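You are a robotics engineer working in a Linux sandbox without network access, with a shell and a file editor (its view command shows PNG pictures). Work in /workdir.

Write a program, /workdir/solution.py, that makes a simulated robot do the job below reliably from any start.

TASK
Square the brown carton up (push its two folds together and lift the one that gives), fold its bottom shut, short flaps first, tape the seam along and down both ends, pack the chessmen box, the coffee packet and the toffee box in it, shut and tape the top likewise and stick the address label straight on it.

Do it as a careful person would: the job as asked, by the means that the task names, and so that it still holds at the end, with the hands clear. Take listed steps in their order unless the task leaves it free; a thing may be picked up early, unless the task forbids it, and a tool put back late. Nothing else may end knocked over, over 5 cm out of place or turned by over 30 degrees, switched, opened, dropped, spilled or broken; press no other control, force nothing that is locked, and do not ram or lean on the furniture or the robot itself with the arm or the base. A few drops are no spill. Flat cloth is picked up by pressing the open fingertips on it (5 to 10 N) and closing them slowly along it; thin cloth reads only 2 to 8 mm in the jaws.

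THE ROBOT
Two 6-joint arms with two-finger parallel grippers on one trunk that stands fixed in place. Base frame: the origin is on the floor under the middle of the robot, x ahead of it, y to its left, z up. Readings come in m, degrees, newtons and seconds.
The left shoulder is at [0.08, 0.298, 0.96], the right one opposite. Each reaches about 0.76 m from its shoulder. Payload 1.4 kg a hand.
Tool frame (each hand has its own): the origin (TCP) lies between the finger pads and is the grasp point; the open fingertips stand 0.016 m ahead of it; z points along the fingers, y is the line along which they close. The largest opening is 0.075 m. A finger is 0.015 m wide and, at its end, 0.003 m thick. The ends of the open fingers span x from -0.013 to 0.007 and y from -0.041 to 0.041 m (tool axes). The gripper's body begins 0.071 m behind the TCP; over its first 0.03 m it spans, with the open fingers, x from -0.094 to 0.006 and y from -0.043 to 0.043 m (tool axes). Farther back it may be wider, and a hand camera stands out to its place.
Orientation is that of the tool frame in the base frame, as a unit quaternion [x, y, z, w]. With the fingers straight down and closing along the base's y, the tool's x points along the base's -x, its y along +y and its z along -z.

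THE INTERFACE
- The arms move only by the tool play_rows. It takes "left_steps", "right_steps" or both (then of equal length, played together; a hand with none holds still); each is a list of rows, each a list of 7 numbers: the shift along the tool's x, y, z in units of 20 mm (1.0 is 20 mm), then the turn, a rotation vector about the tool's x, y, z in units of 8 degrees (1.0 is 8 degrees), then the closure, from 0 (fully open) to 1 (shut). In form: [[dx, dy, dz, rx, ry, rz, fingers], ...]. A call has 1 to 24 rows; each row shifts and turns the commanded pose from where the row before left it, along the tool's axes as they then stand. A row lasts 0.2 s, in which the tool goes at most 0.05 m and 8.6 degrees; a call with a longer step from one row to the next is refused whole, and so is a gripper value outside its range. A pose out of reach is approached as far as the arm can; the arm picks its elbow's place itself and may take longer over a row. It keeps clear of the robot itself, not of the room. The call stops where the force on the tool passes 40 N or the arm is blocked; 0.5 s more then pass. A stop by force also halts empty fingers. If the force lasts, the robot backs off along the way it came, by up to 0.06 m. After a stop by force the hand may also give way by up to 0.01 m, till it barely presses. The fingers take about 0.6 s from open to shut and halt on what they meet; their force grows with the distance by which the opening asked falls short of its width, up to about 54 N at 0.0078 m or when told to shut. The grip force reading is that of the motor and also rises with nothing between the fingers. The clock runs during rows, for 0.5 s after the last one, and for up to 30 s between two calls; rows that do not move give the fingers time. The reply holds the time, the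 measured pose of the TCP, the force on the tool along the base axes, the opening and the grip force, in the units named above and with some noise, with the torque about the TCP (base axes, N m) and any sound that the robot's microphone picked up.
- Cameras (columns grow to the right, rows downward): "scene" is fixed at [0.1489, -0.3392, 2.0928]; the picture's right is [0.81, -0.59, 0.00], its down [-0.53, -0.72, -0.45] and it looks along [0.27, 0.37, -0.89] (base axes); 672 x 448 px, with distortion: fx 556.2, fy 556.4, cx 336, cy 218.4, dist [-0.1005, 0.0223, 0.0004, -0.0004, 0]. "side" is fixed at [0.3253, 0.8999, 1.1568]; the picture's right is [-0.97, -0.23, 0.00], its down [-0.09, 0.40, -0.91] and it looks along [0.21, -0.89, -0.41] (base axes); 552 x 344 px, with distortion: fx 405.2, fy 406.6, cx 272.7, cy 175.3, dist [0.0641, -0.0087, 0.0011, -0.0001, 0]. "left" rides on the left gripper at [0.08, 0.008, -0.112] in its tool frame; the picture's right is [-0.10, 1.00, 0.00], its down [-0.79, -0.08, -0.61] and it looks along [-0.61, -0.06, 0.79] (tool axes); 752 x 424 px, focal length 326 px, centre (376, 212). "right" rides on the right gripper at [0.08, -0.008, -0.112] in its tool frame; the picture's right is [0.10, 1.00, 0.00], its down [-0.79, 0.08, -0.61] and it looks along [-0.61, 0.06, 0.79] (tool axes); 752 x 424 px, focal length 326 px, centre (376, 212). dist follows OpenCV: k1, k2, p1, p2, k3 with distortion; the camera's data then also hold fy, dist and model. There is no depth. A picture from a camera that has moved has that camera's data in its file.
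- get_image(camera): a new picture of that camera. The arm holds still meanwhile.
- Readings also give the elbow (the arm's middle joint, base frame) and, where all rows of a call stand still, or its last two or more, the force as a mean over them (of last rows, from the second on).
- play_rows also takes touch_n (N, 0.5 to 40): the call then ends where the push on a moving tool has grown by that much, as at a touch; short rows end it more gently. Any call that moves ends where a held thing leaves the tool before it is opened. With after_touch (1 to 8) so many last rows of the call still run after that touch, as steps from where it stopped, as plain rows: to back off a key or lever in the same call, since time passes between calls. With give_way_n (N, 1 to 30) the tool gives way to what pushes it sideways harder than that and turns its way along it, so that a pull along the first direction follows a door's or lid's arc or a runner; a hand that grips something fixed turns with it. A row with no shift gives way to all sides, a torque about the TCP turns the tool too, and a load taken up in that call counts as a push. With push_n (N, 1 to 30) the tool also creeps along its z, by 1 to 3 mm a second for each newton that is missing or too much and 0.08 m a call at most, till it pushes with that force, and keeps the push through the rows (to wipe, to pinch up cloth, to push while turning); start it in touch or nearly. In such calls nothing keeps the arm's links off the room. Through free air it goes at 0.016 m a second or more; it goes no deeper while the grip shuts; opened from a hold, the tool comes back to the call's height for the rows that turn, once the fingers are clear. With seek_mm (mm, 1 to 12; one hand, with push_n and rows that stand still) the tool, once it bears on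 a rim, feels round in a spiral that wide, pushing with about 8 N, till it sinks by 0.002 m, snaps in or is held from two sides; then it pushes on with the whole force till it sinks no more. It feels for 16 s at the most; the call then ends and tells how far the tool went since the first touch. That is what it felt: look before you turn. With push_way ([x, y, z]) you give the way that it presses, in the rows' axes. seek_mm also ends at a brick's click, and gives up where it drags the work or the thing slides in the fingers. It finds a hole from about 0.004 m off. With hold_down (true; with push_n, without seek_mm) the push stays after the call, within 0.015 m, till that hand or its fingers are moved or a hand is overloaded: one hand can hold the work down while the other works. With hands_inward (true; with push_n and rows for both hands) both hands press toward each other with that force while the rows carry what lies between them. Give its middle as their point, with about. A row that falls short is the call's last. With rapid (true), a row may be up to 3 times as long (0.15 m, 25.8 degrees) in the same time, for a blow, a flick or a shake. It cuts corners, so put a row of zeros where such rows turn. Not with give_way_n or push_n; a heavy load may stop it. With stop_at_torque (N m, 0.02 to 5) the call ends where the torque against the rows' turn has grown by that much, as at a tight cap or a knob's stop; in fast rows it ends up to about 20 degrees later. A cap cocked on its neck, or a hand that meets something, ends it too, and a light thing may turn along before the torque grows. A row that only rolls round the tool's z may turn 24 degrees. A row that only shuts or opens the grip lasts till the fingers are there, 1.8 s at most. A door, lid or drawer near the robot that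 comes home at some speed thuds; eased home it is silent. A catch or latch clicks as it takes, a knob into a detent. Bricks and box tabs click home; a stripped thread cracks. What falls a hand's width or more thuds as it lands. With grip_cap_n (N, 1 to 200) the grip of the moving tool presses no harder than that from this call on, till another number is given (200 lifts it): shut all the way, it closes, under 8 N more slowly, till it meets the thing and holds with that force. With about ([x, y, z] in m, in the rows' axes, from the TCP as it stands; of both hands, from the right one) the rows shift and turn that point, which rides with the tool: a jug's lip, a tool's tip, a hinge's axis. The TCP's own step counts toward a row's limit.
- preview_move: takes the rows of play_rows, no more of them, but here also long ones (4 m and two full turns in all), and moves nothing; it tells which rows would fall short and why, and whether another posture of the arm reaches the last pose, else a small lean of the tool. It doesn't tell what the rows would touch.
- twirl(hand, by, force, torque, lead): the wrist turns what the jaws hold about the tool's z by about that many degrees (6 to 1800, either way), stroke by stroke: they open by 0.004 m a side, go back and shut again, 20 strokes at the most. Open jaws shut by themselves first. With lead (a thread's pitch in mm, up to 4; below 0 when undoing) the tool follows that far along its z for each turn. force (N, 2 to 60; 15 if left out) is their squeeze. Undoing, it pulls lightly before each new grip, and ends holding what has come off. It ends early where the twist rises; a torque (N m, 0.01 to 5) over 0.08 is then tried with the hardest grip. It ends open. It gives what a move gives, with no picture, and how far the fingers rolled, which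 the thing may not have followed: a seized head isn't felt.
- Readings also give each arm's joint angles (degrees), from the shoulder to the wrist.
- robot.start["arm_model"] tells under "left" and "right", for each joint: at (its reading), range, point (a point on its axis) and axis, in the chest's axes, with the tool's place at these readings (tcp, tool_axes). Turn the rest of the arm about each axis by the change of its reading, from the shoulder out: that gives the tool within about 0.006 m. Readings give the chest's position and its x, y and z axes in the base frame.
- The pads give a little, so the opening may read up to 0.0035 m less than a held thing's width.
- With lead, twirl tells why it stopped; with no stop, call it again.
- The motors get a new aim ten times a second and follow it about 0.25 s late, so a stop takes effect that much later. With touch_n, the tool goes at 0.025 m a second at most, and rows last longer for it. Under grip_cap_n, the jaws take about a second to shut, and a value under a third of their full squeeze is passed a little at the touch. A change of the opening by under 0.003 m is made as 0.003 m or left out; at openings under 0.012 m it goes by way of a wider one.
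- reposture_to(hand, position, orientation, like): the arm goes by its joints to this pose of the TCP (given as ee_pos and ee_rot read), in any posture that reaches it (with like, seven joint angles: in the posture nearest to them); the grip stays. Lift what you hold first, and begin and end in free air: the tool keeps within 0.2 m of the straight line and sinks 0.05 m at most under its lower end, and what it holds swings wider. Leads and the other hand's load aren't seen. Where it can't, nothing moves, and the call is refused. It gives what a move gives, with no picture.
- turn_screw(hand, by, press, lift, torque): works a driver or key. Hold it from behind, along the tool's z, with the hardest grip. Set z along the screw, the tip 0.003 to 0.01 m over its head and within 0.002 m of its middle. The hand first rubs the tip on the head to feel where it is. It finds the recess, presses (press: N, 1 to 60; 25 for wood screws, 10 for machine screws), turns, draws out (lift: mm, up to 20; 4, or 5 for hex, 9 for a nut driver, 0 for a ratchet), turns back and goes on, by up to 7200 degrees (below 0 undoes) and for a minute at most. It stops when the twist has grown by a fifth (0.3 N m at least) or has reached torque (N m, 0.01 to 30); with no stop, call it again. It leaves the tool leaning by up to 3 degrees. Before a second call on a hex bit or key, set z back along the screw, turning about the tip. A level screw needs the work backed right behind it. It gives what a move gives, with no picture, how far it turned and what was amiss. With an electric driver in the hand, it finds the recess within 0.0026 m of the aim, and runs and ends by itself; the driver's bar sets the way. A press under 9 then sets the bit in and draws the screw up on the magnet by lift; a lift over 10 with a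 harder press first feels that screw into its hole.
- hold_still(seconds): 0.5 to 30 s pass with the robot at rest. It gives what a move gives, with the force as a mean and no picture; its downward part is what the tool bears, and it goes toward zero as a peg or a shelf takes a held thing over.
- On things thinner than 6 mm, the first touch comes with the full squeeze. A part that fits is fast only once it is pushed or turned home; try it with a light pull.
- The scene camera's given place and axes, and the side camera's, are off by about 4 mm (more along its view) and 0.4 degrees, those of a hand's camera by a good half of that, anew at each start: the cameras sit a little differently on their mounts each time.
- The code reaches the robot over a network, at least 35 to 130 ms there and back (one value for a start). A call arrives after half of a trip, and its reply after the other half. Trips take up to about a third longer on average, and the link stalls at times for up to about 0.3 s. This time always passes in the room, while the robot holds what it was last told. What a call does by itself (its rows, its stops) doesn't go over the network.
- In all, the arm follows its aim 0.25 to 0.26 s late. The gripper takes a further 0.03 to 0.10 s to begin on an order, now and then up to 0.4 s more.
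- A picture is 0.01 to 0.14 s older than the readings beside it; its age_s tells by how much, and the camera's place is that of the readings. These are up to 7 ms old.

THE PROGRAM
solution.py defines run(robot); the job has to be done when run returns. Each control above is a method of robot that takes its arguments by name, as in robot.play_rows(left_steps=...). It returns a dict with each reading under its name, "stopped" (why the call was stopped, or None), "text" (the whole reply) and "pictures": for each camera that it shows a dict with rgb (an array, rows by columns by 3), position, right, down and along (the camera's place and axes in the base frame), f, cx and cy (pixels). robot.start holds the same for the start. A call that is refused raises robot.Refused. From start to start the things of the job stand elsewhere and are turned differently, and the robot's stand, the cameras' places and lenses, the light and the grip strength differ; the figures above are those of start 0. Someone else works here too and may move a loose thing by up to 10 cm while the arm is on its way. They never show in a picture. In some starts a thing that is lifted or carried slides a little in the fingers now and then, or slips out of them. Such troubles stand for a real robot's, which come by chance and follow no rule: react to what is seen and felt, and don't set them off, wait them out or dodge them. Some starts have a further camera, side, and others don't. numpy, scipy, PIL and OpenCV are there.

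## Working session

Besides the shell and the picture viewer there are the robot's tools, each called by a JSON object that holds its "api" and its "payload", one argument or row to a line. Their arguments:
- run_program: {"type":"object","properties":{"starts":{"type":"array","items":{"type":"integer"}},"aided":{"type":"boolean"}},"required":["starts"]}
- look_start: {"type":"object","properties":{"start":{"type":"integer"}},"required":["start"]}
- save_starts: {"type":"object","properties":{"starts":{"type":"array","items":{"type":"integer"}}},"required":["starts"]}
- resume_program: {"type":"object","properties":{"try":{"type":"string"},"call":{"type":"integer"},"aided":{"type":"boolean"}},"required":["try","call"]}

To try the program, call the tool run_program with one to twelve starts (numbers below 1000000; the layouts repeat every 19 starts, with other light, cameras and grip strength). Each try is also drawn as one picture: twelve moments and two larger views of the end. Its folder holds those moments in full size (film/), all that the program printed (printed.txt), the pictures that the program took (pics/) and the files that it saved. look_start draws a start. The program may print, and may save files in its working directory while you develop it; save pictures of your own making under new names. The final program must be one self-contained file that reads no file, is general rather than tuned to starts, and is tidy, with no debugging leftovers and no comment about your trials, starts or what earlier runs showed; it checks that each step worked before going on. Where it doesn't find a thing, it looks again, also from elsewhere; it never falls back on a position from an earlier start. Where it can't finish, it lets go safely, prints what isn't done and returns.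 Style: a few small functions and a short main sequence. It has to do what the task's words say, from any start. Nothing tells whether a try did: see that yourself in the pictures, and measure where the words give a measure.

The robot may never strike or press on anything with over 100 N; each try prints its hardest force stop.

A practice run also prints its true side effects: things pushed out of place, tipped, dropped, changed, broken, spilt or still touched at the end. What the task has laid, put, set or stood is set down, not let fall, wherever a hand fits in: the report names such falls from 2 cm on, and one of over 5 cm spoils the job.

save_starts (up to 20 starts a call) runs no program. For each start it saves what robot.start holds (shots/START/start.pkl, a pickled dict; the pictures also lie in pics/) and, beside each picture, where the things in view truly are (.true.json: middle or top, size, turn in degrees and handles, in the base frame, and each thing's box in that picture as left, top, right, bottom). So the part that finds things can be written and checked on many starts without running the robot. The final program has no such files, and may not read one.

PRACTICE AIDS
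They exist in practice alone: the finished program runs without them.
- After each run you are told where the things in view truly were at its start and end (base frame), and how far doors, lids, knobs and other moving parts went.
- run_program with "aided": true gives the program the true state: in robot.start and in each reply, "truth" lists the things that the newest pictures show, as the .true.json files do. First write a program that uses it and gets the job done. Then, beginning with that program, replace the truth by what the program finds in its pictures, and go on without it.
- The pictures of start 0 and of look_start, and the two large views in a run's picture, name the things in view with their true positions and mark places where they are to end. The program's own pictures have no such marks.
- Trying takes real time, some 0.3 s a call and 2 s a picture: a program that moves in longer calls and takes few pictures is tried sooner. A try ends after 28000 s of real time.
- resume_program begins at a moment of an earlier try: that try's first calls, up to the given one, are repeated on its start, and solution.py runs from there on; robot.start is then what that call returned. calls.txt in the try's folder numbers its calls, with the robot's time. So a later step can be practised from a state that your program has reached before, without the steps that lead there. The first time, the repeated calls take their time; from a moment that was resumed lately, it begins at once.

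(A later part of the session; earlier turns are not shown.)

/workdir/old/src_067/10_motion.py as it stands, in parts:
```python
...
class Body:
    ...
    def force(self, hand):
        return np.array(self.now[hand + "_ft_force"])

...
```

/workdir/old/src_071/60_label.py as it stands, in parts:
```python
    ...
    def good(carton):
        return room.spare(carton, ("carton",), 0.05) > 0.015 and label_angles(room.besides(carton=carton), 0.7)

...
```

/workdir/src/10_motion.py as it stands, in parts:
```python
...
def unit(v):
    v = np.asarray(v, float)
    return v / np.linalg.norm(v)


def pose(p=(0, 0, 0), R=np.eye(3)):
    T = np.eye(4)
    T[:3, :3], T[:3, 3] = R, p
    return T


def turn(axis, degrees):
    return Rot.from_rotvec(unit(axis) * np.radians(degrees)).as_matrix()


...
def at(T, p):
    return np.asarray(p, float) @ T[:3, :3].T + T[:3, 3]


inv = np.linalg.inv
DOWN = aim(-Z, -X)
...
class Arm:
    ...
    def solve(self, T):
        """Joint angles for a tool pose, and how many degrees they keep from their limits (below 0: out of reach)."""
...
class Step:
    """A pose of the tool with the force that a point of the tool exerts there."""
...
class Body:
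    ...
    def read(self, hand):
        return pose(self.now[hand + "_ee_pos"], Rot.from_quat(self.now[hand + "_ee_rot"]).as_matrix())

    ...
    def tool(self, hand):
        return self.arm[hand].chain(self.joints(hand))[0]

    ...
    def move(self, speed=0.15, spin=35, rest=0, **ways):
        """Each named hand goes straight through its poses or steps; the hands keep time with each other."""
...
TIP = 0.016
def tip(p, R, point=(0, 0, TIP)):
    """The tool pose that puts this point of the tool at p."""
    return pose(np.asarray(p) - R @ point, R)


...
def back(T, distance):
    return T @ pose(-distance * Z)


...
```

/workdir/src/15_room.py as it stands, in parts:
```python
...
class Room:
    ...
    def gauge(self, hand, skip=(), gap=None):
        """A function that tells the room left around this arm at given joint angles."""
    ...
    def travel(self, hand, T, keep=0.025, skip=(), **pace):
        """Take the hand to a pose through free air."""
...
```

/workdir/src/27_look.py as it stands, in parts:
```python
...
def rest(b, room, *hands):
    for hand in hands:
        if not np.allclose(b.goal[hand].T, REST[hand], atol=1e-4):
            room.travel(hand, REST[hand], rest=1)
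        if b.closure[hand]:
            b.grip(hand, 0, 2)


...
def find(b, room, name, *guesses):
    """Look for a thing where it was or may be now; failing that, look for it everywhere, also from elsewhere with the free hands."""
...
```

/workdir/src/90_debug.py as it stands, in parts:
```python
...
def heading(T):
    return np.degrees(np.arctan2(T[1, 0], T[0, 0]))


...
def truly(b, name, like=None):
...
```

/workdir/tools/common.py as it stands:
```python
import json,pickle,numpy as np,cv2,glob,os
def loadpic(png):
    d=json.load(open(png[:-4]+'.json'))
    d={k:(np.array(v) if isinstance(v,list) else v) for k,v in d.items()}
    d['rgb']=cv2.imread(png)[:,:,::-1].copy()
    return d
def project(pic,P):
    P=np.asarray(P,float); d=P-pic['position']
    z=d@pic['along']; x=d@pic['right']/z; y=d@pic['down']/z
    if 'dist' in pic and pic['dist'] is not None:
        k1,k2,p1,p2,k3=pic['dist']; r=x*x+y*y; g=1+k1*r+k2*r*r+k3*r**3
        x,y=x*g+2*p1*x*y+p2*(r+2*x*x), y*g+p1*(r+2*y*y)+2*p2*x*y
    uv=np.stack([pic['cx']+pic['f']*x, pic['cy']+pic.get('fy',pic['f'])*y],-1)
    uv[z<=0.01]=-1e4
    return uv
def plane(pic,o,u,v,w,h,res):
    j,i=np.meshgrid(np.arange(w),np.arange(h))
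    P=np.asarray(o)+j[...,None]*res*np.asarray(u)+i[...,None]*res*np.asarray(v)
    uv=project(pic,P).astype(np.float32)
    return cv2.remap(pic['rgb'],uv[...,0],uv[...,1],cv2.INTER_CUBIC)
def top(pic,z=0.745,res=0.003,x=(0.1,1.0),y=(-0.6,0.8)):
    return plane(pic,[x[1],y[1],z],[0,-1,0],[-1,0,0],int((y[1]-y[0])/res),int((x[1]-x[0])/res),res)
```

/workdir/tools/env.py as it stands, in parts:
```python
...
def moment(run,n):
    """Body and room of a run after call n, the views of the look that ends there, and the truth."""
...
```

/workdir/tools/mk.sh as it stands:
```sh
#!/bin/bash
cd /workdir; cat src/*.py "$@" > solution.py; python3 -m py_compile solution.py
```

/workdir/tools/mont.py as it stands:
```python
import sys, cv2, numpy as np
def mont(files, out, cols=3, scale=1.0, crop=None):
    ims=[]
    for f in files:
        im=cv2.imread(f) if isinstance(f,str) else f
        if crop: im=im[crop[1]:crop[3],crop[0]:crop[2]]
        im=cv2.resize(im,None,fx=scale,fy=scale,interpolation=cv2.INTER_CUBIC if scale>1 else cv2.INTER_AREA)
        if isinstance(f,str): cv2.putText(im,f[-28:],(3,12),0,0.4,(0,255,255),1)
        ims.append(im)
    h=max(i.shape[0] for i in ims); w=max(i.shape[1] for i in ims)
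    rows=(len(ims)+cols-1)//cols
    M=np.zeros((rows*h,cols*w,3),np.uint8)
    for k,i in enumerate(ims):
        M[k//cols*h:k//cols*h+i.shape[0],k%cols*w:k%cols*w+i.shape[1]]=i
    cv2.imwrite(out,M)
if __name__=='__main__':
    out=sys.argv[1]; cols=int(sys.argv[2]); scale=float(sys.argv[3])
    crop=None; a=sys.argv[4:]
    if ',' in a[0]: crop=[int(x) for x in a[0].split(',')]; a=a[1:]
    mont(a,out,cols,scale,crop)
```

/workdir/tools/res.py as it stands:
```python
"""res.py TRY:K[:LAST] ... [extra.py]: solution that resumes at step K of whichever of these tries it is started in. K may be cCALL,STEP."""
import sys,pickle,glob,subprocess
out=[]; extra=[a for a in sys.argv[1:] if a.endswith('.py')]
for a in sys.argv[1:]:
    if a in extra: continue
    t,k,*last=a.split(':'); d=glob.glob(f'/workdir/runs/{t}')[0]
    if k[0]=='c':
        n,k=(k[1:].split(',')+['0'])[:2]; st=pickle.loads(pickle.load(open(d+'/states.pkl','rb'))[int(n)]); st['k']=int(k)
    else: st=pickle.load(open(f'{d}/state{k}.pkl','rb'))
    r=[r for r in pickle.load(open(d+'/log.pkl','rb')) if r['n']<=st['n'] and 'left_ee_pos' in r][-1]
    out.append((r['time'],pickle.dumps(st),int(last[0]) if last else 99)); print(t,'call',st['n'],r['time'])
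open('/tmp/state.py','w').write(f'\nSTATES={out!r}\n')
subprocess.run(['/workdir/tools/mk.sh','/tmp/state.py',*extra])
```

{"api": "resume_program", "payload": {
  "try": "091_start144",
  "call": 322,
  "aided": true
}}

```text
start 144: the program ran to its end; ended at 632 s after 0 calls; force stops 0; side effects: none; picture: runs/094_start144/film.png
truly, at the start (base frame, m): brown carton middle [0.525, 0.29, 0.742], turned -90.0 degrees; chessmen box middle [0.776, -0.11, 0.761], turned -76.0 degrees; brown carton inside top [0.48, 0.29, 0.818], turned -90.0 degrees; coffee packet middle [0.633, -0.195, 0.76], turned -89.0 degrees; toffee box middle [0.748, 0.07, 0.757], turned -9.0 degrees; address label middle [0.455, -0.155, 0.815], turned -90.0 degrees; brown carton front bottom flap middle [0.436, 0.29, 0.742], turned to 0.0 degrees (shut 90.0, open 0.0); brown carton left bottom flap middle [0.44, 0.325, 0.748], turned to 0.0 degrees (shut 90.0, open 0.0); brown carton back bottom flap middle [0.436, 0.14, 0.751], turned to 0.0 degrees (shut 90.0, open 0.0); brown carton right bottom flap middle [0.44, 0.105, 0.744], turned to -0.0 degrees (shut 90.0, open 0.0); brown carton left wall middle [0.525, 0.325, 0.748], turned to 2.0 degrees (shut 90.0, open 0.0); brown carton back wall middle [0.525, 0.14, 0.751], turned to 178.0 degrees (shut 90.0, open 0.0); brown carton right wall middle [0.525, 0.105, 0.744], turned to 2.0 degrees (shut 90.0, open 0.0); brown carton left top flap middle [0.61, 0.325, 0.748], turned to 0.0 degrees (shut 90.0, open 0.0); brown carton front top flap middle [0.614, 0.29, 0.742], turned to 0.0 degrees (shut 90.0, open 0.0); brown carton back top flap middle [0.614, 0.14, 0.751], turned to 0.0 degrees (shut 90.0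, open 0.0)
truly, at the end (base frame, m): brown carton middle [0.486, 0.177, 0.792], turned -136.0 degrees; chessmen box middle [0.776, -0.11, 0.761], turned -76.0 degrees; brown carton inside top [0.433, 0.232, 0.748], turned -136.0 degrees; coffee packet middle [0.633, -0.195, 0.76], turned -89.0 degrees; toffee box middle [0.748, 0.07, 0.757], turned -9.0 degrees; address label middle [0.455, -0.155, 0.815], turned -90.0 degrees; brown carton back top flap middle [0.375, 0.283, 0.881], turned to 0.3 degrees (shut 90.0, open 0.0); brown carton right top flap middle [0.35, 0.152, 0.877], turned to 0.0 degrees (shut 90.0, open 0.0); brown carton back wall middle [0.375, 0.283, 0.792], turned to 92.6 degrees (shut 90.0, open 0.0); brown carton left top flap middle [0.511, 0.307, 0.877], turned to 0.3 degrees (shut 90.0, open 0.0); brown carton front top flap middle [0.484, 0.179, 0.881], turned to 4.1 degrees (shut 90.0, open 0.0); brown carton right wall middle [0.35, 0.153, 0.792], turned to 87.4 degrees (shut 90.0, open 0.0); brown carton left wall middle [0.511, 0.307, 0.792], turned to 87.4 degrees (shut 90.0, open 0.0); brown carton back bottom flap middle [0.402, 0.255, 0.742], turned to 90.2 degrees (shut 90.0, open 0.0); brown carton right bottom flap middle [0.377, 0.18, 0.746], turned to 89.9 degrees (shut 90.0, open 0.0); brown carton left bottom flap middle [0.485, 0.28, 0.746], turned to 89.9 degrees (shut 90.0, open 0.0)
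truly, parts that move: brown carton front bottom flap turns from 90 (shut) to 0 (open) degrees: 0 at the start, 0 to 0 on the way, 0 at the end; brown carton left bottom flap turns from 90 (shut) to 0 (open) degrees: 0 at the start, 0 to 89.9 on the way, 89.9 at the end; brown carton back bottom flap turns from 90 (shut) to 0 (open) degrees: 0 at the start, 0 to 90.2 on the way, 90.2 at the end; brown carton right bottom flap turns from 90 (shut) to 0 (open) degrees: -0 at the start, -0 to 89.9 on the way, 89.9 at the end; brown carton left wall turns from 90 (shut) to 0 (open) degrees: 2 at the start, 2 to 87.4 on the way, 87.4 at the end; brown carton back wall turns from 90 (shut) to 0 (open) degrees: 178 at the start, 92.6 to 178 on the way, 92.6 at the end; brown carton right wall turns from 90 (shut) to 0 (open) degrees: 2 at the start, 2 to 87.4 on the way, 87.4 at the end; brown carton left top flap turns from 90 (shut) to 0 (open) degrees: 0 at the start, 0 to 0.3 on the way, 0.3 at the end
```

```bash
cd /workdir && head -50 runs/094_start144/printed.txt | cut -c1-160
```

```text
---- 57 0 [(-23, -10), (-9, -10), (5, -5)]
---- 57 -30 [(-19, 13), (-5, 16), (8, 19)]
---- 52 -60 [(-26, 34), (-12, 33), (2, 33)]
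---- 52 0 [(-43, 10), (-29, 11), (-15, 12)]
                                                                                                                                                                
```

```bash
cd /workdir && cat > /tmp/g.py <<'E'
exec(open('/workdir/tools/env.py').read())
b,room,V,T=moment('091_start144',322)
name='chessmen box'; good=room.things[name]; print(b.arm['right'].range.tolist(), b.arm['right'].centre)
g = room.gauge("right", ("fingers", name), 0)
for back_ in (0,0.012):
  p=at(good.pose, good.size[2] / 2 * Z)-back_*X
  print('back',back_)
  for tilt in (40,46,52,57,62,67,72):
    row_=[]
    for roll in (0,-30,-60,-90,-110,-130,130,110,90,60,30):
        best=(-99,0,0)
        for az in range(-30,61,5):
            R = turn(Z, az) @ turn(Y, -tilt) @ turn(Z, roll) @ DOWN
            q,m=b.arm['right'].solve(tip(p,R))
            if m>best[0]: best=(round(m),round(g(q)*1000),az)
        row_.append(f'{roll}:{best[0]}/{best[1]}')
    print(tilt,' '.join(f'{r:13}' for r in row_))
E
python3 /tmp/g.py
```

```text
[[-148.0, 173.0], [-88.0, 118.0], [2.0, 175.0], [-88.0, 88.0], [2.0, 178.0], [-118.0, 118.0]] [-0.0439  0.0001 -0.1662]
back 0
40 0:-97/-8      -30:-88/2     -60:-67/37    -90:-43/42    -110:-30/26   -130:-21/11   130:-20/18    110:-30/33    90:-43/42     60:-67/38     30:-88/33    
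46 0:-66/1       -30:-58/7     -60:-40/38    -90:-19/34    -110:-8/15    -130:-10/2    130:-8/23     110:-8/25     90:-19/34     60:-40/38     30:-58/21    
52 0:-39/7       -30:-32/23    -60:-16/31    -90:1/27      -110:5/8      -130:-4/3     130:-1/25     110:7/23      90:1/28       60:-16/31     30:-32/6     
57 0:-19/-13     -30:-13/33    -60:0/27      -90:14/18     -110:9/7      -130:-1/10    130:0/17      110:12/17     90:14/19      60:0/26       30:-13/-7    
62 0:-2/-29      -30:3/19      -60:14/18     -90:22/11     -110:12/9     -130:-2/6     130:1/6       110:15/12     90:24/11      60:14/11      30:3/-21     
67 0:12/-31      -30:16/5      -60:24/9      -90:26/4      -110:13/6     -130:-1/-4    130:0/-4      110:15/9      90:29/4       60:25/9       30:16/-35    
72 0:23/-21      -30:26/-9     -60:32/4      -90:28/0      -110:12/2     -130:-4/-15   130:-1/-15    110:15/-3     90:29/1       60:32/-9      30:26/-33    
back 0.012
40 0:-82/-7      -30:-73/3     -60:-52/39    -90:-29/43    -110:-16/26   -130:-11/14   130:-12/31    110:-16/34    90:-29/43     60:-52/38     30:-73/33    
46 0:-51/0       -30:-44/7     -60:-25/39    -90:-6/34     -110:2/16     -130:-4/2     130:-4/28     110:4/28      90:-6/35      60:-25/39     30:-44/22    
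52 0:-24/8       -30:-18/23    -60:-3/32     -90:14/24     -110:10/10    -130:0/0      130:2/28      110:12/23     90:14/25      60:-2/31      30:-18/7     
57 0:-5/-13      -30:0/30      -60:14/23     -90:24/16     -110:13/11    -130:2/6      130:2/17      110:15/17     90:25/17      60:14/22      30:1/-7      
62 0:12/-17      -30:16/19     -60:27/15     -90:28/7      -110:15/4     -130:1/3      130:4/6       110:18/13     90:29/9       60:27/8       30:16/-21    
67 0:25/-19      -30:29/5      -60:37/4      -90:31/-1     -110:16/0     -130:0/-4     130:2/-4      110:17/13     90:31/1       60:37/0       30:29/-35    
72 0:36/-21      -30:38/-9     -60:41/0      -90:30/-8     -110:14/-6    -130:-1/-15   130:0/-15     110:17/-2     90:33/5       60:41/-18     30:38/-33    
```

```bash
cd /workdir && sed -i 's/for tilt, roll, azimuth, force in .*/for tilt, roll, azimuth, force in ((62, -60, 15, 5), (64, -30, 15, 5), (57, 110, 15, 5), (62, -60, 15, 9)):/' exp/f1.py && python3 tools/res.py 091_start144:c322,8 exp/f1.py
```

```text
091_start144 call 322 632.3
```

{"api": "resume_program", "payload": {
  "try": "091_start144",
  "call": 322
}}

```text
start 144: the program ran to its end; ended at 670 s after 29 calls; force stops 0; side effects: none; picture: runs/095_start144/film.png
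truly, at the start (base frame, m): brown carton middle [0.525, 0.29, 0.742], turned -90.0 degrees; chessmen box middle [0.776, -0.11, 0.761], turned -76.0 degrees; brown carton inside top [0.48, 0.29, 0.818], turned -90.0 degrees; coffee packet middle [0.633, -0.195, 0.76], turned -89.0 degrees; toffee box middle [0.748, 0.07, 0.757], turned -9.0 degrees; address label middle [0.455, -0.155, 0.815], turned -90.0 degrees; brown carton front bottom flap middle [0.436, 0.29, 0.742], turned to 0.0 degrees (shut 90.0, open 0.0); brown carton left bottom flap middle [0.44, 0.325, 0.748], turned to 0.0 degrees (shut 90.0, open 0.0); brown carton back bottom flap middle [0.436, 0.14, 0.751], turned to 0.0 degrees (shut 90.0, open 0.0); brown carton right bottom flap middle [0.44, 0.105, 0.744], turned to -0.0 degrees (shut 90.0, open 0.0); brown carton left wall middle [0.525, 0.325, 0.748], turned to 2.0 degrees (shut 90.0, open 0.0); brown carton back wall middle [0.525, 0.14, 0.751], turned to 178.0 degrees (shut 90.0, open 0.0); brown carton right wall middle [0.525, 0.105, 0.744], turned to 2.0 degrees (shut 90.0, open 0.0); brown carton left top flap middle [0.61, 0.325, 0.748], turned to 0.0 degrees (shut 90.0, open 0.0); brown carton front top flap middle [0.614, 0.29, 0.742], turned to 0.0 degrees (shut 90.0, open 0.0); brown carton back top flap middle [0.614, 0.14, 0.751], turned to 0.0 degrees (shut 90.0, open 0.0)
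truly, at the end (base frame, m): brown carton middle [0.486, 0.177, 0.792], turned -136.0 degrees; chessmen box middle [0.772, -0.11, 0.761], turned -76.0 degrees; brown carton inside top [0.433, 0.232, 0.748], turned -136.0 degrees; coffee packet middle [0.633, -0.195, 0.76], turned -89.0 degrees; toffee box middle [0.748, 0.07, 0.757], turned -9.0 degrees; address label middle [0.455, -0.155, 0.815], turned -90.0 degrees; brown carton back top flap middle [0.375, 0.283, 0.881], turned to 0.3 degrees (shut 90.0, open 0.0); label feeder middle [0.481, -0.155, 0.777], turned -90.0 degrees; brown carton right top flap middle [0.35, 0.152, 0.877], turned to 0.0 degrees (shut 90.0, open 0.0); brown carton back wall middle [0.375, 0.283, 0.792], turned to 92.6 degrees (shut 90.0, open 0.0); brown carton left top flap middle [0.511, 0.307, 0.877], turned to 0.3 degrees (shut 90.0, open 0.0); brown carton front top flap middle [0.484, 0.179, 0.881], turned to 4.1 degrees (shut 90.0, open 0.0); brown carton right wall middle [0.35, 0.153, 0.792], turned to 87.4 degrees (shut 90.0, open 0.0); brown carton left wall middle [0.511, 0.307, 0.792], turned to 87.4 degrees (shut 90.0, open 0.0); brown carton back bottom flap middle [0.402, 0.255, 0.742], turned to 90.2 degrees (shut 90.0, open 0.0); brown carton right bottom flap middle [0.377, 0.18, 0.746], turned to 89.9 degrees (shut 90.0, open 0.0)
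truly, parts that move: brown carton front bottom flap turns from 90 (shut) to 0 (open) degrees: 0 at the start, 0 to 0 on the way, 0 at the end; brown carton left bottom flap turns from 90 (shut) to 0 (open) degrees: 0 at the start, 0 to 89.9 on the way, 89.9 at the end; brown carton back bottom flap turns from 90 (shut) to 0 (open) degrees: 0 at the start, 0 to 90.2 on the way, 90.2 at the end; brown carton right bottom flap turns from 90 (shut) to 0 (open) degrees: -0 at the start, -0 to 89.9 on the way, 89.9 at the end; brown carton left wall turns from 90 (shut) to 0 (open) degrees: 2 at the start, 2 to 87.4 on the way, 87.4 at the end; brown carton back wall turns from 90 (shut) to 0 (open) degrees: 178 at the start, 92.6 to 178 on the way, 92.6 at the end; brown carton right wall turns from 90 (shut) to 0 (open) degrees: 2 at the start, 2 to 87.4 on the way, 87.4 at the end; brown carton left top flap turns from 90 (shut) to 0 (open) degrees: 0 at the start, 0 to 0.3 on the way, 0.3 at the end
```

```bash
cd /workdir && head -50 runs/095_start144/printed.txt | cut -c1-160
```

```text
---- 62 -60 [(6, 25), (19, 19), (32, 16)]
at [ 778. -111.  788.] box None None [-0.4 -0.2  1.8] 62
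press [ 775. -112.  780.] box None None [0.1 0.  7.1] 61
pull [ 764. -109.  780.] box None None [-0.1 -0.6  6.7] 62
pull [ 740. -111.  762.] box None None [-0.6 -0.6  3.9] 58
---- 64 -30 [(-2, 12), (12, 12), (25, 15)]
---- 57 110 [(9, 21), (12, 16), (13, 15)]
at [777. -99. 783.] box None None [-6.9 -2.1  4.3] 57
press [776. -97. 780.] box None None [-3.  -1.5  8.2] 57
pull [765. -97. 780.] box None None [8.1 2.2 4.8] 58
pull [753. -98. 780.] box None None [8.  1.8 4. ] 58
---- 62 -60 [(7, 24), (20, 18), (33, 16)]
at [ 777. -111.  789.] box None None [0.7 0.2 1.2] 62
press [ 772. -111.  777.] box None None [ 3.2 -0.3 10.5] 61
pull [ 759. -108.  776.] box None None [ 6.5  1.2 10.1] 61
pull [ 748. -108.  776.] box None None [ 3.5 -0.9 10.1] 61
                                                                                                                                                                
```

```bash
cd /workdir && cat > exp/f1.py <<'E'


def test(b, room):
    name = "chessmen box"
    def say(tag):
        t = truly(b, name)
        print(tag, (at(b.tool("right"), point) * 1000).round(), "box", t and (t.pose[:3, 3] * 1000).round(), t and (round(heading(t.pose)), t.tilt), b.force("right"), round(np.degrees(np.arccos(-b.tool("right")[2, 2]))))
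    for tilt, roll, gap, spot in ((55, -90, 0.042, (0, -0.005)), (62, -50, 0.052, (0.038, 0.002)), (62, 50, 0.052, (-0.038, 0.002))):
        good = room.things[name]
        p = at(good.pose, (*spot, good.size[2] / 2))
        R = turn(Z, heading(good.pose) + 90) @ turn(Y, -tilt) @ turn(Z, roll) @ DOWN
        point = np.array((0.004, np.sign(R[2, 1]) * gap / 2, TIP))
        way = [tip(p + s * np.array([-0.008, 0, 0]), R, point) for s in range(3)]
        g = room.gauge("right", ("fingers", name), gap)
        print("----", tilt, roll, [(round(m), round(g(q) * 1000)) for q, m in map(b.arm["right"].solve, way)], "lower", at(inv(good.pose) @ way[0], point * (1, -1, 1)))
        if b.arm["right"].solve(way[0])[1] < 1:
            continue
        b.closure["right"] = 1 - gap / 0.075
        try:
            room.travel("right", back(way[0], 0.03), keep=0.02, rest=1)
        except Trouble as e:
            print(e)
            continue
        b.move(right=way[0], speed=0.06); say("at")
        b.move(right=Step(way[0], -5 * Z, point), speed=0.06); say("press")
        for w in way[1:]:
            b.move(right=Step(w, 5 * (-0.5 * X - Z), point), speed=0.06); say("pull")
        b.move(right=[way[-1], back(way[-1], 0.03)], speed=0.08); say("off")
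        find(b, room, name)
E
python3 tools/res.py 091_start144:c322,8 exp/f1.py
```

```text
091_start144 call 322 632.3
```

{"api": "resume_program", "payload": {
  "try": "091_start144",
  "call": 322,
  "aided": true
}}

```text
start 144: the program ran to its end; ended at 643 s after 9 calls; force stops 0; side effects: none; picture: runs/096_start144/film.png
truly, at the start (base frame, m): brown carton middle [0.525, 0.29, 0.742], turned -90.0 degrees; chessmen box middle [0.776, -0.11, 0.761], turned -76.0 degrees; brown carton inside top [0.48, 0.29, 0.818], turned -90.0 degrees; coffee packet middle [0.633, -0.195, 0.76], turned -89.0 degrees; toffee box middle [0.748, 0.07, 0.757], turned -9.0 degrees; address label middle [0.455, -0.155, 0.815], turned -90.0 degrees; brown carton front bottom flap middle [0.436, 0.29, 0.742], turned to 0.0 degrees (shut 90.0, open 0.0); brown carton left bottom flap middle [0.44, 0.325, 0.748], turned to 0.0 degrees (shut 90.0, open 0.0); brown carton back bottom flap middle [0.436, 0.14, 0.751], turned to 0.0 degrees (shut 90.0, open 0.0); brown carton right bottom flap middle [0.44, 0.105, 0.744], turned to -0.0 degrees (shut 90.0, open 0.0); brown carton left wall middle [0.525, 0.325, 0.748], turned to 2.0 degrees (shut 90.0, open 0.0); brown carton back wall middle [0.525, 0.14, 0.751], turned to 178.0 degrees (shut 90.0, open 0.0); brown carton right wall middle [0.525, 0.105, 0.744], turned to 2.0 degrees (shut 90.0, open 0.0); brown carton left top flap middle [0.61, 0.325, 0.748], turned to 0.0 degrees (shut 90.0, open 0.0); brown carton front top flap middle [0.614, 0.29, 0.742], turned to 0.0 degrees (shut 90.0, open 0.0); brown carton back top flap middle [0.614, 0.14, 0.751], turned to 0.0 degrees (shut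 90.0, open 0.0)
truly, at the end (base frame, m): brown carton middle [0.486, 0.177, 0.792], turned -136.0 degrees; chessmen box middle [0.774, -0.11, 0.761], turned -77.0 degrees; brown carton inside top [0.433, 0.232, 0.748], turned -136.0 degrees; coffee packet middle [0.616, -0.198, 0.76], turned -84.0 degrees; toffee box middle [0.748, 0.07, 0.757], turned -9.0 degrees; address label middle [0.455, -0.155, 0.815], turned -90.0 degrees; brown carton back top flap middle [0.375, 0.283, 0.881], turned to 0.3 degrees (shut 90.0, open 0.0); label feeder middle [0.481, -0.155, 0.777], turned -90.0 degrees; brown carton right top flap middle [0.35, 0.152, 0.877], turned to 0.0 degrees (shut 90.0, open 0.0); brown carton back wall middle [0.375, 0.283, 0.792], turned to 92.6 degrees (shut 90.0, open 0.0); brown carton left top flap middle [0.511, 0.307, 0.877], turned to 0.3 degrees (shut 90.0, open 0.0); brown carton front top flap middle [0.484, 0.179, 0.881], turned to 4.1 degrees (shut 90.0, open 0.0); brown carton right wall middle [0.35, 0.153, 0.792], turned to 87.4 degrees (shut 90.0, open 0.0); brown carton left wall middle [0.511, 0.307, 0.792], turned to 87.4 degrees (shut 90.0, open 0.0); brown carton back bottom flap middle [0.402, 0.255, 0.742], turned to 90.2 degrees (shut 90.0, open 0.0); brown carton right bottom flap middle [0.377, 0.18, 0.746], turned to 89.9 degrees (shut 90.0, open 0.0)
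truly, parts that move: brown carton front bottom flap turns from 90 (shut) to 0 (open) degrees: 0 at the start, 0 to 0 on the way, 0 at the end; brown carton left bottom flap turns from 90 (shut) to 0 (open) degrees: 0 at the start, 0 to 89.9 on the way, 89.9 at the end; brown carton back bottom flap turns from 90 (shut) to 0 (open) degrees: 0 at the start, 0 to 90.2 on the way, 90.2 at the end; brown carton right bottom flap turns from 90 (shut) to 0 (open) degrees: -0 at the start, -0 to 89.9 on the way, 89.9 at the end; brown carton left wall turns from 90 (shut) to 0 (open) degrees: 2 at the start, 2 to 87.4 on the way, 87.4 at the end; brown carton back wall turns from 90 (shut) to 0 (open) degrees: 178 at the start, 92.6 to 178 on the way, 92.6 at the end; brown carton right wall turns from 90 (shut) to 0 (open) degrees: 2 at the start, 2 to 87.4 on the way, 87.4 at the end; brown carton left top flap turns from 90 (shut) to 0 (open) degrees: 0 at the start, 0 to 0.3 on the way, 0.3 at the end
```

```bash
cd /workdir && head -50 runs/096_start144/printed.txt | cut -c1-160
```

```text
---- 55 -90 [(21, 2), (27, 2), (27, -3)] lower [ 0.     -0.0291 -0.0134]
at [ 769. -106.  783.] box [ 776. -110.  761.] (-76, 0) [-11.2  -2.2   2.2] 55
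press [ 767. -108.  776.] box [ 776. -110.  761.] (-76, 0) [-10.3  -2.2   8.7] 54
pull [ 758. -106.  776.] box [ 775. -110.  761.] (-77, 0) [-1.6 -1.   8.7] 54
pull [ 752. -105.  777.] box [ 774. -110.  761.] (-77, 0) [7.9 0.1 6.2] 54
off [ 729. -112.  797.] box [ 774. -110.  761.] (-77, 0) [ 7.4  1.3 -2.9] 55
---- 62 -50 [(1, -15), (10, -15), (19, -15)] lower [ 0.0714 -0.0167 -0.0142]
---- 62 50 [(-3, -19), (5, -19), (13, -19)] lower [-0.0714 -0.0167 -0.0142]
                                                                                                                                                                
```

```bash
cd /workdir && tail -25 runs/091_start144/calls.txt | awk '{printf "%s:%s ", $1, substr($4,1,3)}'; cat > /tmp/g.py <<'E'
exec(open('/workdir/tools/env.py').read())
b,room,V,T=moment('091_start144',871)
print({k:(t.pose[:3,3].round(3),round(heading(t.pose))) for k,t in room.things.items()})
name='chessmen box'; good=room.things[name]
g = room.gauge("right", ("fingers", name), 0)
p=at(good.pose, good.size[2] / 2 * Z)
for tilt in (30,40,46,52,62):
    print(tilt,[(az,round(m),round(g(q)*1000)) for az in (15,30,45,60) for q,m in [b.arm['right'].solve(tip(p,turn(Z, az) @ turn(Y, -tilt) @ turn(Z, -90) @ DOWN))]])
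E
python3 /tmp/g.py
```

```text
852:get 853:get 854:pla 855:pla 856:get 857:get 858:get 859:pla 860:pla 861:pla 862:get 863:get 864:get 865:pla 866:pla 867:get 868:get 869:get 870:pla 871:pla 872:pla 873:get 874:get 875:get 876:pla {'carton': (array([0.433, 0.234, 0.794]), 44), 'table': (array([0., 0., 0.]), 0), 'leaflet': (array([0.813, 0.229, 0.74 ]), 0), 'gun': (array([0.38 , 0.657, 0.769]), -30), 'label': (array([ 0.457, -0.151,  0.815]), 0), 'feeder': (array([ 0.457, -0.151,  0.815]), 0), 'chessmen box': (array([ 0.645, -0.026,  0.761]), -53), 'coffee packet': (array([ 0.632, -0.19 ,  0.76 ]), -89), 'toffee box': (array([0.75 , 0.074, 0.757]), -10)}
30 [(15, 20, 41), (30, 7, 44), (45, -18, 40), (60, -52, 31)]
40 [(15, 21, 23), (30, 35, 26), (45, 23, 36), (60, -17, 42)]
46 [(15, 21, 13), (30, 34, 17), (45, 43, 28), (60, 2, 34)]
52 [(15, 22, 5), (30, 34, 9), (45, 46, 23), (60, 18, 24)]
62 [(15, 23, -1), (30, 32, 4), (45, 42, 7), (60, 39, 7)]
```

```bash
cd /workdir && cat > exp/f1.py <<'E'


def test(b, room):
    name = "chessmen box"
    for tilt, roll, gap, force in ((30, -90, 0, 5), (40, -90, 0, 5), (46, -90, 0, 5), (52, -90, 0, 5), (52, -90, 0, 2), (52, -90, 0, 10), (52, 90, 0, 5), (52, -110, 0, 5), (52, -60, 0, 5), (52, -90, 0.025, 5), (60, -90, 0.025, 5)):
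        good = room.things[name]
        side = np.sign((good.pose[:3, 1]) @ X)
        R = turn(Z, heading(good.pose) + 90 * side if gap else 30 if tilt < 40 else 40) @ turn(Y, -tilt) @ turn(Z, roll) @ DOWN
        if tilt == 30:
            R = turn(Z, 20) @ turn(Y, -tilt) @ turn(Z, roll) @ DOWN
        p = at(good.pose, (0, side * (gap * np.cos(np.radians(tilt)) - 0.0295) if gap else 0, good.size[2] / 2))
        point = np.array((0, np.sign(R[2, 1]) * (gap / 2 if gap else -0.003), TIP))
        d = good.pose[:3, 0] * np.sign(good.pose[1, 0]) * (1 if good.pose[1, 3] < -0.026 else -1)
        way = [tip(p + s * 0.02 * d, R, point) for s in range(2)]
        g = room.gauge("right", ("fingers", name), gap)
        b.closure["right"] = 1 - gap / 0.075
        try:
            room.travel("right", back(way[0], 0.03), keep=0.02, rest=1)
            b.move(right=[way[0], Step(way[0], -force * Z, point)], speed=0.06)
            t0, p0 = truly(b, name).pose[:3, 3], at(b.tool("right"), point)
            b.move(right=Step(way[1], force * (0.5 * d - Z), point), speed=0.03)
            t1, p1 = truly(b, name).pose[:3, 3], at(b.tool("right"), point)
            print(tilt, roll, gap, force, "clear", round(g(b.arm["right"].solve(way[0])[0]) * 1000), "tip", round((p1 - p0) @ d * 1000), "box", round((t1 - t0) @ d * 1000), "z", round(p1[2] * 1000), b.force("right"))
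            b.move(right=[way[-1], back(way[-1], 0.03)], speed=0.08)
            find(b, room, name)
        except Trouble as e:
            print(tilt, roll, e)
E
python3 tools/res.py 091_start144:c871,8 exp/f1.py
```

```text
091_start144 call 871 1428.4
```

{"api": "resume_program", "payload": {
  "try": "091_start144",
  "call": 871,
  "aided": true
}}

```text
start 144: the program ran to its end; ended at 1515 s after 79 calls; force stops 0; side effects: parcel label feed is still touched; picture: runs/097_start144/film.png
truly, at the start (base frame, m): brown carton middle [0.525, 0.29, 0.742], turned -90.0 degrees; chessmen box middle [0.776, -0.11, 0.761], turned -76.0 degrees; brown carton inside top [0.48, 0.29, 0.818], turned -90.0 degrees; coffee packet middle [0.633, -0.195, 0.76], turned -89.0 degrees; toffee box middle [0.748, 0.07, 0.757], turned -9.0 degrees; address label middle [0.455, -0.155, 0.815], turned -90.0 degrees; brown carton front bottom flap middle [0.436, 0.29, 0.742], turned to 0.0 degrees (shut 90.0, open 0.0); brown carton left bottom flap middle [0.44, 0.325, 0.748], turned to 0.0 degrees (shut 90.0, open 0.0); brown carton back bottom flap middle [0.436, 0.14, 0.751], turned to 0.0 degrees (shut 90.0, open 0.0); brown carton right bottom flap middle [0.44, 0.105, 0.744], turned to -0.0 degrees (shut 90.0, open 0.0); brown carton left wall middle [0.525, 0.325, 0.748], turned to 2.0 degrees (shut 90.0, open 0.0); brown carton back wall middle [0.525, 0.14, 0.751], turned to 178.0 degrees (shut 90.0, open 0.0); brown carton right wall middle [0.525, 0.105, 0.744], turned to 2.0 degrees (shut 90.0, open 0.0); brown carton left top flap middle [0.61, 0.325, 0.748], turned to 0.0 degrees (shut 90.0, open 0.0); brown carton front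 top flap middle [0.614, 0.29, 0.742], turned to 0.0 degrees (shut 90.0, open 0.0); brown carton back top flap middle [0.614, 0.14, 0.751], turned to 0.0 degrees (shut 90.0, open 0.0)
truly, at the end (base frame, m): brown carton middle [0.486, 0.177, 0.792], turned -136.0 degrees; chessmen box middle [0.649, -0.028, 0.761], turned -50.0 degrees; brown carton inside top [0.433, 0.232, 0.748], turned -136.0 degrees; coffee packet middle [0.648, -0.204, 0.76], turned -90.0 degrees; toffee box middle [0.748, 0.07, 0.757], turned -9.0 degrees; address label middle [0.453, -0.155, 0.815], turned -90.0 degrees; label feeder middle [0.479, -0.155, 0.777], turned -90.0 degrees; brown carton back top flap middle [0.375, 0.283, 0.881], turned to 0.3 degrees (shut 90.0, open 0.0); brown carton right top flap middle [0.35, 0.152, 0.877], turned to 0.0 degrees (shut 90.0, open 0.0); brown carton back wall middle [0.375, 0.283, 0.792], turned to 92.6 degrees (shut 90.0, open 0.0); brown carton left top flap middle [0.511, 0.307, 0.877], turned to 0.3 degrees (shut 90.0, open 0.0); brown carton front top flap middle [0.484, 0.179, 0.881], turned to 4.1 degrees (shut 90.0, open 0.0); brown carton right wall middle [0.35, 0.153, 0.792], turned to 87.4 degrees (shut 90.0, open 0.0); brown carton left wall middle [0.511, 0.307, 0.792], turned to 87.4 degrees (shut 90.0, open 0.0); brown carton back bottom flap middle [0.402, 0.255, 0.742], turned to 90.2 degrees (shut 90.0, open 0.0); brown carton front bottom flap middle [0.46, 0.204, 0.742], turned to 90.2 degrees (shut 90.0, open 0.0)
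truly, parts that move: brown carton front bottom flap turns from 90 (shut) to 0 (open) degrees: 0 at the start, 0 to 90.2 on the way, 90.2 at the end; brown carton left bottom flap turns from 90 (shut) to 0 (open) degrees: 0 at the start, 0 to 89.9 on the way, 89.9 at the end; brown carton back bottom flap turns from 90 (shut) to 0 (open) degrees: 0 at the start, 0 to 90.2 on the way, 90.2 at the end; brown carton right bottom flap turns from 90 (shut) to 0 (open) degrees: -0 at the start, -0 to 89.9 on the way, 89.9 at the end; brown carton left wall turns from 90 (shut) to 0 (open) degrees: 2 at the start, 2 to 87.4 on the way, 87.4 at the end; brown carton back wall turns from 90 (shut) to 0 (open) degrees: 178 at the start, 92.6 to 178 on the way, 92.6 at the end; brown carton right wall turns from 90 (shut) to 0 (open) degrees: 2 at the start, 2 to 87.4 on the way, 87.4 at the end; brown carton left top flap turns from 90 (shut) to 0 (open) degrees: 0 at the start, 0 to 0.3 on the way, 0.3 at the end
```

```bash
cd /workdir && head -40 runs/097_start144/printed.txt | cut -c1-160
```

```text
30 -90 0 5 clear 45 tip 20 box 3 z 777 [-9.5 -1.   6.8]
40 -90 0 5 clear 36 tip 22 box 5 z 778 [ 4.9 -1.4  7.2]
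46 -90 0 5 clear 29 tip 27 box 3 z 777 [4.2 1.1 5.8]
52 -90 0 5 clear 21 tip 29 box 1 z 777 [-5.1 -0.1  6.7]
52 -90 0 2 clear 22 tip 22 box 1 z 779 [2.6 0.5 0.5]
52 -90 0 10 clear 22 tip 38 box 0 z 774 [ 0.   2.1 10. ]
52 90 0 5 clear 16 tip 29 box 0 z 777 [-3.3 -0.3  6.7]
52 -110 0 5 clear 6 tip 28 box 0 z 778 [-4.8  0.4  7.3]
52 -60 0 5 clear 23 tip 29 box 0 z 779 [-4.4 -0.3  6.6]
52 -90 0.025 5 clear 7 tip 26 box 1 z 778 [-4.   0.7  8.1]
60 -90 0.025 5 clear -3 tip 23 box 0 z 782 [-4.4  3.5 10.3]
                                                                                                                                                                
```

```bash
cd /workdir && python3 - <<'E'
s=open('/workdir/exp/f1.py').read()
import re
s=re.sub(r'for tilt, roll, gap, force in .*', 'for tilt, roll, gap, force in ((30, -90, 0, 10), (40, -90, 0, 10), (40, -90, 0, 15), (46, -90, 0, 10), (46, -90, 0, 15), (46, -110, 0, 12), (40, 0, 0, 10), (46, -30, 0, 10), (46, -60, 0, 10), (52, -30, 0, 10), (52, -90, 0, 16), (40, -90, 0, 5)):', s)
s=s.replace('s * 0.02 * d','(s - 0.5) * 0.036 * d')
open('/workdir/exp/f1.py','w').write(s)
E
python3 tools/res.py 091_start144:c871,8 exp/f1.py
```

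```text
091_start144 call 871 1428.4
```

{"api": "resume_program", "payload": {
  "try": "091_start144",
  "call": 871,
  "aided": true
}}

```text
start 144: the program ran to its end; ended at 1545 s after 92 calls; force stops 0; side effects: none; picture: runs/098_start144/film.png
truly, at the start (base frame, m): brown carton middle [0.525, 0.29, 0.742], turned -90.0 degrees; chessmen box middle [0.776, -0.11, 0.761], turned -76.0 degrees; brown carton inside top [0.48, 0.29, 0.818], turned -90.0 degrees; coffee packet middle [0.633, -0.195, 0.76], turned -89.0 degrees; toffee box middle [0.748, 0.07, 0.757], turned -9.0 degrees; address label middle [0.455, -0.155, 0.815], turned -90.0 degrees; brown carton front bottom flap middle [0.436, 0.29, 0.742], turned to 0.0 degrees (shut 90.0, open 0.0); brown carton left bottom flap middle [0.44, 0.325, 0.748], turned to 0.0 degrees (shut 90.0, open 0.0); brown carton back bottom flap middle [0.436, 0.14, 0.751], turned to 0.0 degrees (shut 90.0, open 0.0); brown carton right bottom flap middle [0.44, 0.105, 0.744], turned to -0.0 degrees (shut 90.0, open 0.0); brown carton left wall middle [0.525, 0.325, 0.748], turned to 2.0 degrees (shut 90.0, open 0.0); brown carton back wall middle [0.525, 0.14, 0.751], turned to 178.0 degrees (shut 90.0, open 0.0); brown carton right wall middle [0.525, 0.105, 0.744], turned to 2.0 degrees (shut 90.0, open 0.0); brown carton left top flap middle [0.61, 0.325, 0.748], turned to 0.0 degrees (shut 90.0, open 0.0); brown carton front top flap middle [0.614, 0.29, 0.742], turned to 0.0 degrees (shut 90.0, open 0.0); brown carton back top flap middle [0.614, 0.14, 0.751], turned to 0.0 degrees (shut 90.0, open 0.0)
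truly, at the end (base frame, m): brown carton middle [0.486, 0.177, 0.792], turned -136.0 degrees; chessmen box middle [0.663, -0.016, 0.761], turned -52.0 degrees; brown carton inside top [0.433, 0.232, 0.748], turned -136.0 degrees; coffee packet middle [0.633, -0.195, 0.76], turned -89.0 degrees; toffee box middle [0.748, 0.07, 0.757], turned -9.0 degrees; address label middle [0.454, -0.157, 0.815], turned -90.0 degrees; brown carton back top flap middle [0.375, 0.283, 0.881], turned to 0.3 degrees (shut 90.0, open 0.0); label feeder middle [0.48, -0.157, 0.777], turned -90.0 degrees; brown carton right top flap middle [0.35, 0.152, 0.877], turned to 0.0 degrees (shut 90.0, open 0.0); brown carton back wall middle [0.375, 0.283, 0.792], turned to 92.6 degrees (shut 90.0, open 0.0); brown carton left top flap middle [0.511, 0.307, 0.877], turned to 0.3 degrees (shut 90.0, open 0.0); brown carton front top flap middle [0.484, 0.179, 0.881], turned to 4.1 degrees (shut 90.0, open 0.0); brown carton front bottom flap middle [0.46, 0.204, 0.742], turned to 90.2 degrees (shut 90.0, open 0.0); brown carton right wall middle [0.35, 0.153, 0.792], turned to 87.4 degrees (shut 90.0, open 0.0); brown carton left wall middle [0.511, 0.307, 0.792], turned to 87.4 degrees (shut 90.0, open 0.0); brown carton back bottom flap middle [0.402, 0.255, 0.742], turned to 90.2 degrees (shut 90.0, open 0.0)
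truly, parts that move: brown carton front bottom flap turns from 90 (shut) to 0 (open) degrees: 0 at the start, 0 to 90.2 on the way, 90.2 at the end; brown carton left bottom flap turns from 90 (shut) to 0 (open) degrees: 0 at the start, 0 to 89.9 on the way, 89.9 at the end; brown carton back bottom flap turns from 90 (shut) to 0 (open) degrees: 0 at the start, 0 to 90.2 on the way, 90.2 at the end; brown carton right bottom flap turns from 90 (shut) to 0 (open) degrees: -0 at the start, -0 to 89.9 on the way, 89.9 at the end; brown carton left wall turns from 90 (shut) to 0 (open) degrees: 2 at the start, 2 to 87.4 on the way, 87.4 at the end; brown carton back wall turns from 90 (shut) to 0 (open) degrees: 178 at the start, 92.6 to 178 on the way, 92.6 at the end; brown carton right wall turns from 90 (shut) to 0 (open) degrees: 2 at the start, 2 to 87.4 on the way, 87.4 at the end; brown carton left top flap turns from 90 (shut) to 0 (open) degrees: 0 at the start, 0 to 0.3 on the way, 0.3 at the end
```

```bash
cd /workdir && head -40 runs/098_start144/printed.txt | cut -c1-160
```

```text
30 -90 0 10 clear 41 tip 41 box 17 z 774 [-8.6  1.5 13.5]
40 -90 0 10 clear 38 tip 43 box 15 z 774 [ 4.3 -4.1 11.8]
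  see #885 chessm met=0.73/1 [ 0.661 -0.033  0.761] yaw=-50 err=[13 -5  0] -0.3
40 -90 0 15 clear 42 tip 45 box 34 z 770 [ 6.3 -5.2 18.3]
  see #892 chessm met=0.67/3 [ 0.666 -0.031  0.761] yaw=-49 err=[ 37 -32   0] -0.2
46 -90 0 10 clear 36 tip 58 box 0 z 774 [ 3.1 -0.5 11.7]
46 -90 0 15 clear 27 tip 67 box 0 z 771 [ 0.8  0.3 15.7]
46 -110 0 12 clear 13 tip 62 box 0 z 774 [-0.5  0.6 12.8]
40 0 0 10 clear -1 tip 36 box 24 z 779 [-0.8  4.8 15. ]
  see #920 chessm met=0.40/3 [ 0.652 -0.051  0.761] yaw=30 err=[ -2 -40   0] 80.8
  see #920 chessm met=0.39/3 [0.642 0.012 0.761] yaw=-52 err=[-12  23   0] -0.6
  see #928 chessm met=0.42/3 [0.646 0.007 0.761] yaw=-51 err=[-8 18  0] -0.0
40 0 the chessmen box isn't found
46 -30 0 10 clear 27 tip 62 box 0 z 778 [-5.1 -1.6 12.6]
46 -60 0 10 clear 46 tip 58 box 0 z 776 [-6.7 -1.4 12.8]
52 -30 0 10 clear 12 tip 50 box 0 z 778 [-6.7  3.4 12.2]
52 -90 0 16 clear 31 tip 59 box 1 z 768 [ 1.5  5.2 15.6]
40 -90 0 5 clear 50 tip 36 box 10 z 777 [-8.9 -0.1  7.4]
                                                                                                                                                                
```

```bash
cd /workdir && cat > exp/f1.py <<'E'


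def test(b, room):
    name = "chessmen box"
    def say(tag):
        t = truly(b, name)
        print(tag, (at(b.tool("right"), point) * 1000).round(), "box", t and (t.pose[:3, 3] * 1000).round(), t and (round(heading(t.pose)), t.tilt), b.force("right"), round(np.degrees(np.arccos(-b.tool("right")[2, 2]))))
    for tilt, roll, gap, force in ((49, -90, 0.043, 10), (49, 90, 0.043, 13)):
        good = room.things[name]
        p = at(good.pose, (0, -0.001, good.size[2] / 2))
        R = turn(Z, heading(good.pose) + 90) @ turn(Y, -tilt) @ turn(Z, roll) @ DOWN
        point = np.array((0, np.sign(R[2, 1]) * gap / 2, TIP))
        d = unit([-1, 0.1, 0])
        way = [tip(p + s * 0.015 * d, R, point) for s in range(3)]
        g = room.gauge("right", ("fingers", name), gap)
        print("----", tilt, roll, [(round(m), round(g(q) * 1000)) for q, m in map(b.arm["right"].solve, way)], "lower", at(inv(good.pose) @ way[0], point * (1, -1, 1)))
        if b.arm["right"].solve(way[0])[1] < 1:
            continue
        b.closure["right"] = 1 - gap / 0.075
        try:
            room.travel("right", back(way[0], 0.03), keep=0.02, rest=1)
        except Trouble as e:
            print(e)
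            continue
        b.move(right=way[0], speed=0.06); say("at")
        b.move(right=Step(way[0], -force * Z, point), speed=0.06); say("press")
        for w in way[1:]:
            b.move(right=Step(w, force * (0.5 * d - Z), point), speed=0.06); say("pull")
        b.move(right=[way[-1], back(way[-1], 0.03)], speed=0.08); say("off")
        rest(b, room, "right")
        find(b, room, name)
E
python3 tools/res.py 091_start144:c322,8 exp/f1.py
```

```text
091_start144 call 322 632.3
```

{"api": "resume_program", "payload": {
  "try": "091_start144",
  "call": 322,
  "aided": true
}}

```text
start 144: the program ran to its end; ended at 651 s after 11 calls; force stops 0; side effects: none; picture: runs/099_start144/film.png
truly, at the start (base frame, m): brown carton middle [0.525, 0.29, 0.742], turned -90.0 degrees; chessmen box middle [0.776, -0.11, 0.761], turned -76.0 degrees; brown carton inside top [0.48, 0.29, 0.818], turned -90.0 degrees; coffee packet middle [0.633, -0.195, 0.76], turned -89.0 degrees; toffee box middle [0.748, 0.07, 0.757], turned -9.0 degrees; address label middle [0.455, -0.155, 0.815], turned -90.0 degrees; brown carton front bottom flap middle [0.436, 0.29, 0.742], turned to 0.0 degrees (shut 90.0, open 0.0); brown carton left bottom flap middle [0.44, 0.325, 0.748], turned to 0.0 degrees (shut 90.0, open 0.0); brown carton back bottom flap middle [0.436, 0.14, 0.751], turned to 0.0 degrees (shut 90.0, open 0.0); brown carton right bottom flap middle [0.44, 0.105, 0.744], turned to -0.0 degrees (shut 90.0, open 0.0); brown carton left wall middle [0.525, 0.325, 0.748], turned to 2.0 degrees (shut 90.0, open 0.0); brown carton back wall middle [0.525, 0.14, 0.751], turned to 178.0 degrees (shut 90.0, open 0.0); brown carton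 right wall middle [0.525, 0.105, 0.744], turned to 2.0 degrees (shut 90.0, open 0.0); brown carton left top flap middle [0.61, 0.325, 0.748], turned to 0.0 degrees (shut 90.0, open 0.0); brown carton front top flap middle [0.614, 0.29, 0.742], turned to 0.0 degrees (shut 90.0, open 0.0); brown carton back top flap middle [0.614, 0.14, 0.751], turned to 0.0 degrees (shut 90.0, open 0.0)
truly, at the end (base frame, m): brown carton middle [0.486, 0.177, 0.792], turned -136.0 degrees; chessmen box middle [0.776, -0.11, 0.761], turned -76.0 degrees; brown carton inside top [0.433, 0.232, 0.748], turned -136.0 degrees; coffee packet middle [0.615, -0.196, 0.76], turned -82.0 degrees; toffee box middle [0.748, 0.07, 0.757], turned -9.0 degrees; address label middle [0.455, -0.155, 0.815], turned -90.0 degrees; brown carton back top flap middle [0.375, 0.283, 0.881], turned to 0.3 degrees (shut 90.0, open 0.0); brown carton right top flap middle [0.35, 0.152, 0.877], turned to 0.0 degrees (shut 90.0, open 0.0); brown carton back wall middle [0.375, 0.283, 0.792], turned to 92.6 degrees (shut 90.0, open 0.0); brown carton left top flap middle [0.511, 0.307, 0.877], turned to 0.3 degrees (shut 90.0, open 0.0); brown carton front top flap middle [0.484, 0.179, 0.881], turned to 4.1 degrees (shut 90.0, open 0.0); brown carton right wall middle [0.35, 0.153, 0.792], turned to 87.4 degrees (shut 90.0, open 0.0); brown carton left wall middle [0.511, 0.307, 0.792], turned to 87.4 degrees (shut 90.0, open 0.0); brown carton back bottom flap middle [0.402, 0.255, 0.742], turned to 90.2 degrees (shut 90.0, open 0.0); brown carton right bottom flap middle [0.377, 0.18, 0.746], turned to 89.9 degrees (shut 90.0, open 0.0); brown carton left bottom flap middle [0.485, 0.28, 0.746], turned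 to 89.9 degrees (shut 90.0, open 0.0)
truly, parts that move: brown carton front bottom flap turns from 90 (shut) to 0 (open) degrees: 0 at the start, 0 to 0 on the way, 0 at the end; brown carton left bottom flap turns from 90 (shut) to 0 (open) degrees: 0 at the start, 0 to 89.9 on the way, 89.9 at the end; brown carton back bottom flap turns from 90 (shut) to 0 (open) degrees: 0 at the start, 0 to 90.2 on the way, 90.2 at the end; brown carton right bottom flap turns from 90 (shut) to 0 (open) degrees: -0 at the start, -0 to 89.9 on the way, 89.9 at the end; brown carton left wall turns from 90 (shut) to 0 (open) degrees: 2 at the start, 2 to 87.4 on the way, 87.4 at the end; brown carton back wall turns from 90 (shut) to 0 (open) degrees: 178 at the start, 92.6 to 178 on the way, 92.6 at the end; brown carton right wall turns from 90 (shut) to 0 (open) degrees: 2 at the start, 2 to 87.4 on the way, 87.4 at the end; brown carton left top flap turns from 90 (shut) to 0 (open) degrees: 0 at the start, 0 to 0.3 on the way, 0.3 at the end
```

```bash
cd /workdir && head -40 runs/099_start144/printed.txt | cut -c1-160
```

```text
---- 49 -90 [(2, 14), (18, 7), (27, 0)] lower [ 0.     -0.0292 -0.0115]
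at [ 773. -106.  783.] box [ 776. -110.  761.] (-76, 0) [2.7 0.2 0.5] 49
press [ 770. -107.  772.] box [ 776. -110.  761.] (-76, 0) [ 1.  -0.2 10.6] 48
pull [ 753. -100.  771.] box [ 776. -110.  761.] (-76, 1) [ 7.7  0.6 11.8] 48
pull [732. -99. 765.] box [ 776. -110.  761.] (-76, 0) [ 7.1  0.6 15.1] 46
off [ 720. -108.  800.] box [ 776. -110.  761.] (-76, 0) [ 9.7  3.  -4.2] 49
---- 49 90 [(-4, 16), (12, 11), (27, 10)] lower [ 0.     -0.0292 -0.0115]
                                                                                                                                                                
```

```bash
cd /workdir && python3 - <<'E'
s=open('/workdir/exp/f1.py').read()
s=s.replace('((49, -90, 0.043, 10), (49, 90, 0.043, 13))','((50, -90, 0.036, 13), (50, -90, 0.036, 9))').replace('(0, -0.001, good.size[2] / 2)','(0, -0.005, good.size[2] / 2)').replace('d = unit([-1, 0.1, 0])','d = good.pose[:3, :3] @ (-0.82, -0.57, 0)').replace('s * 0.015 * d','s * 0.022 * d')
open('/workdir/exp/f1.py','w').write(s)
E
python3 tools/res.py 091_start144:c322,8 exp/f1.py
```

```text
091_start144 call 322 632.3
```

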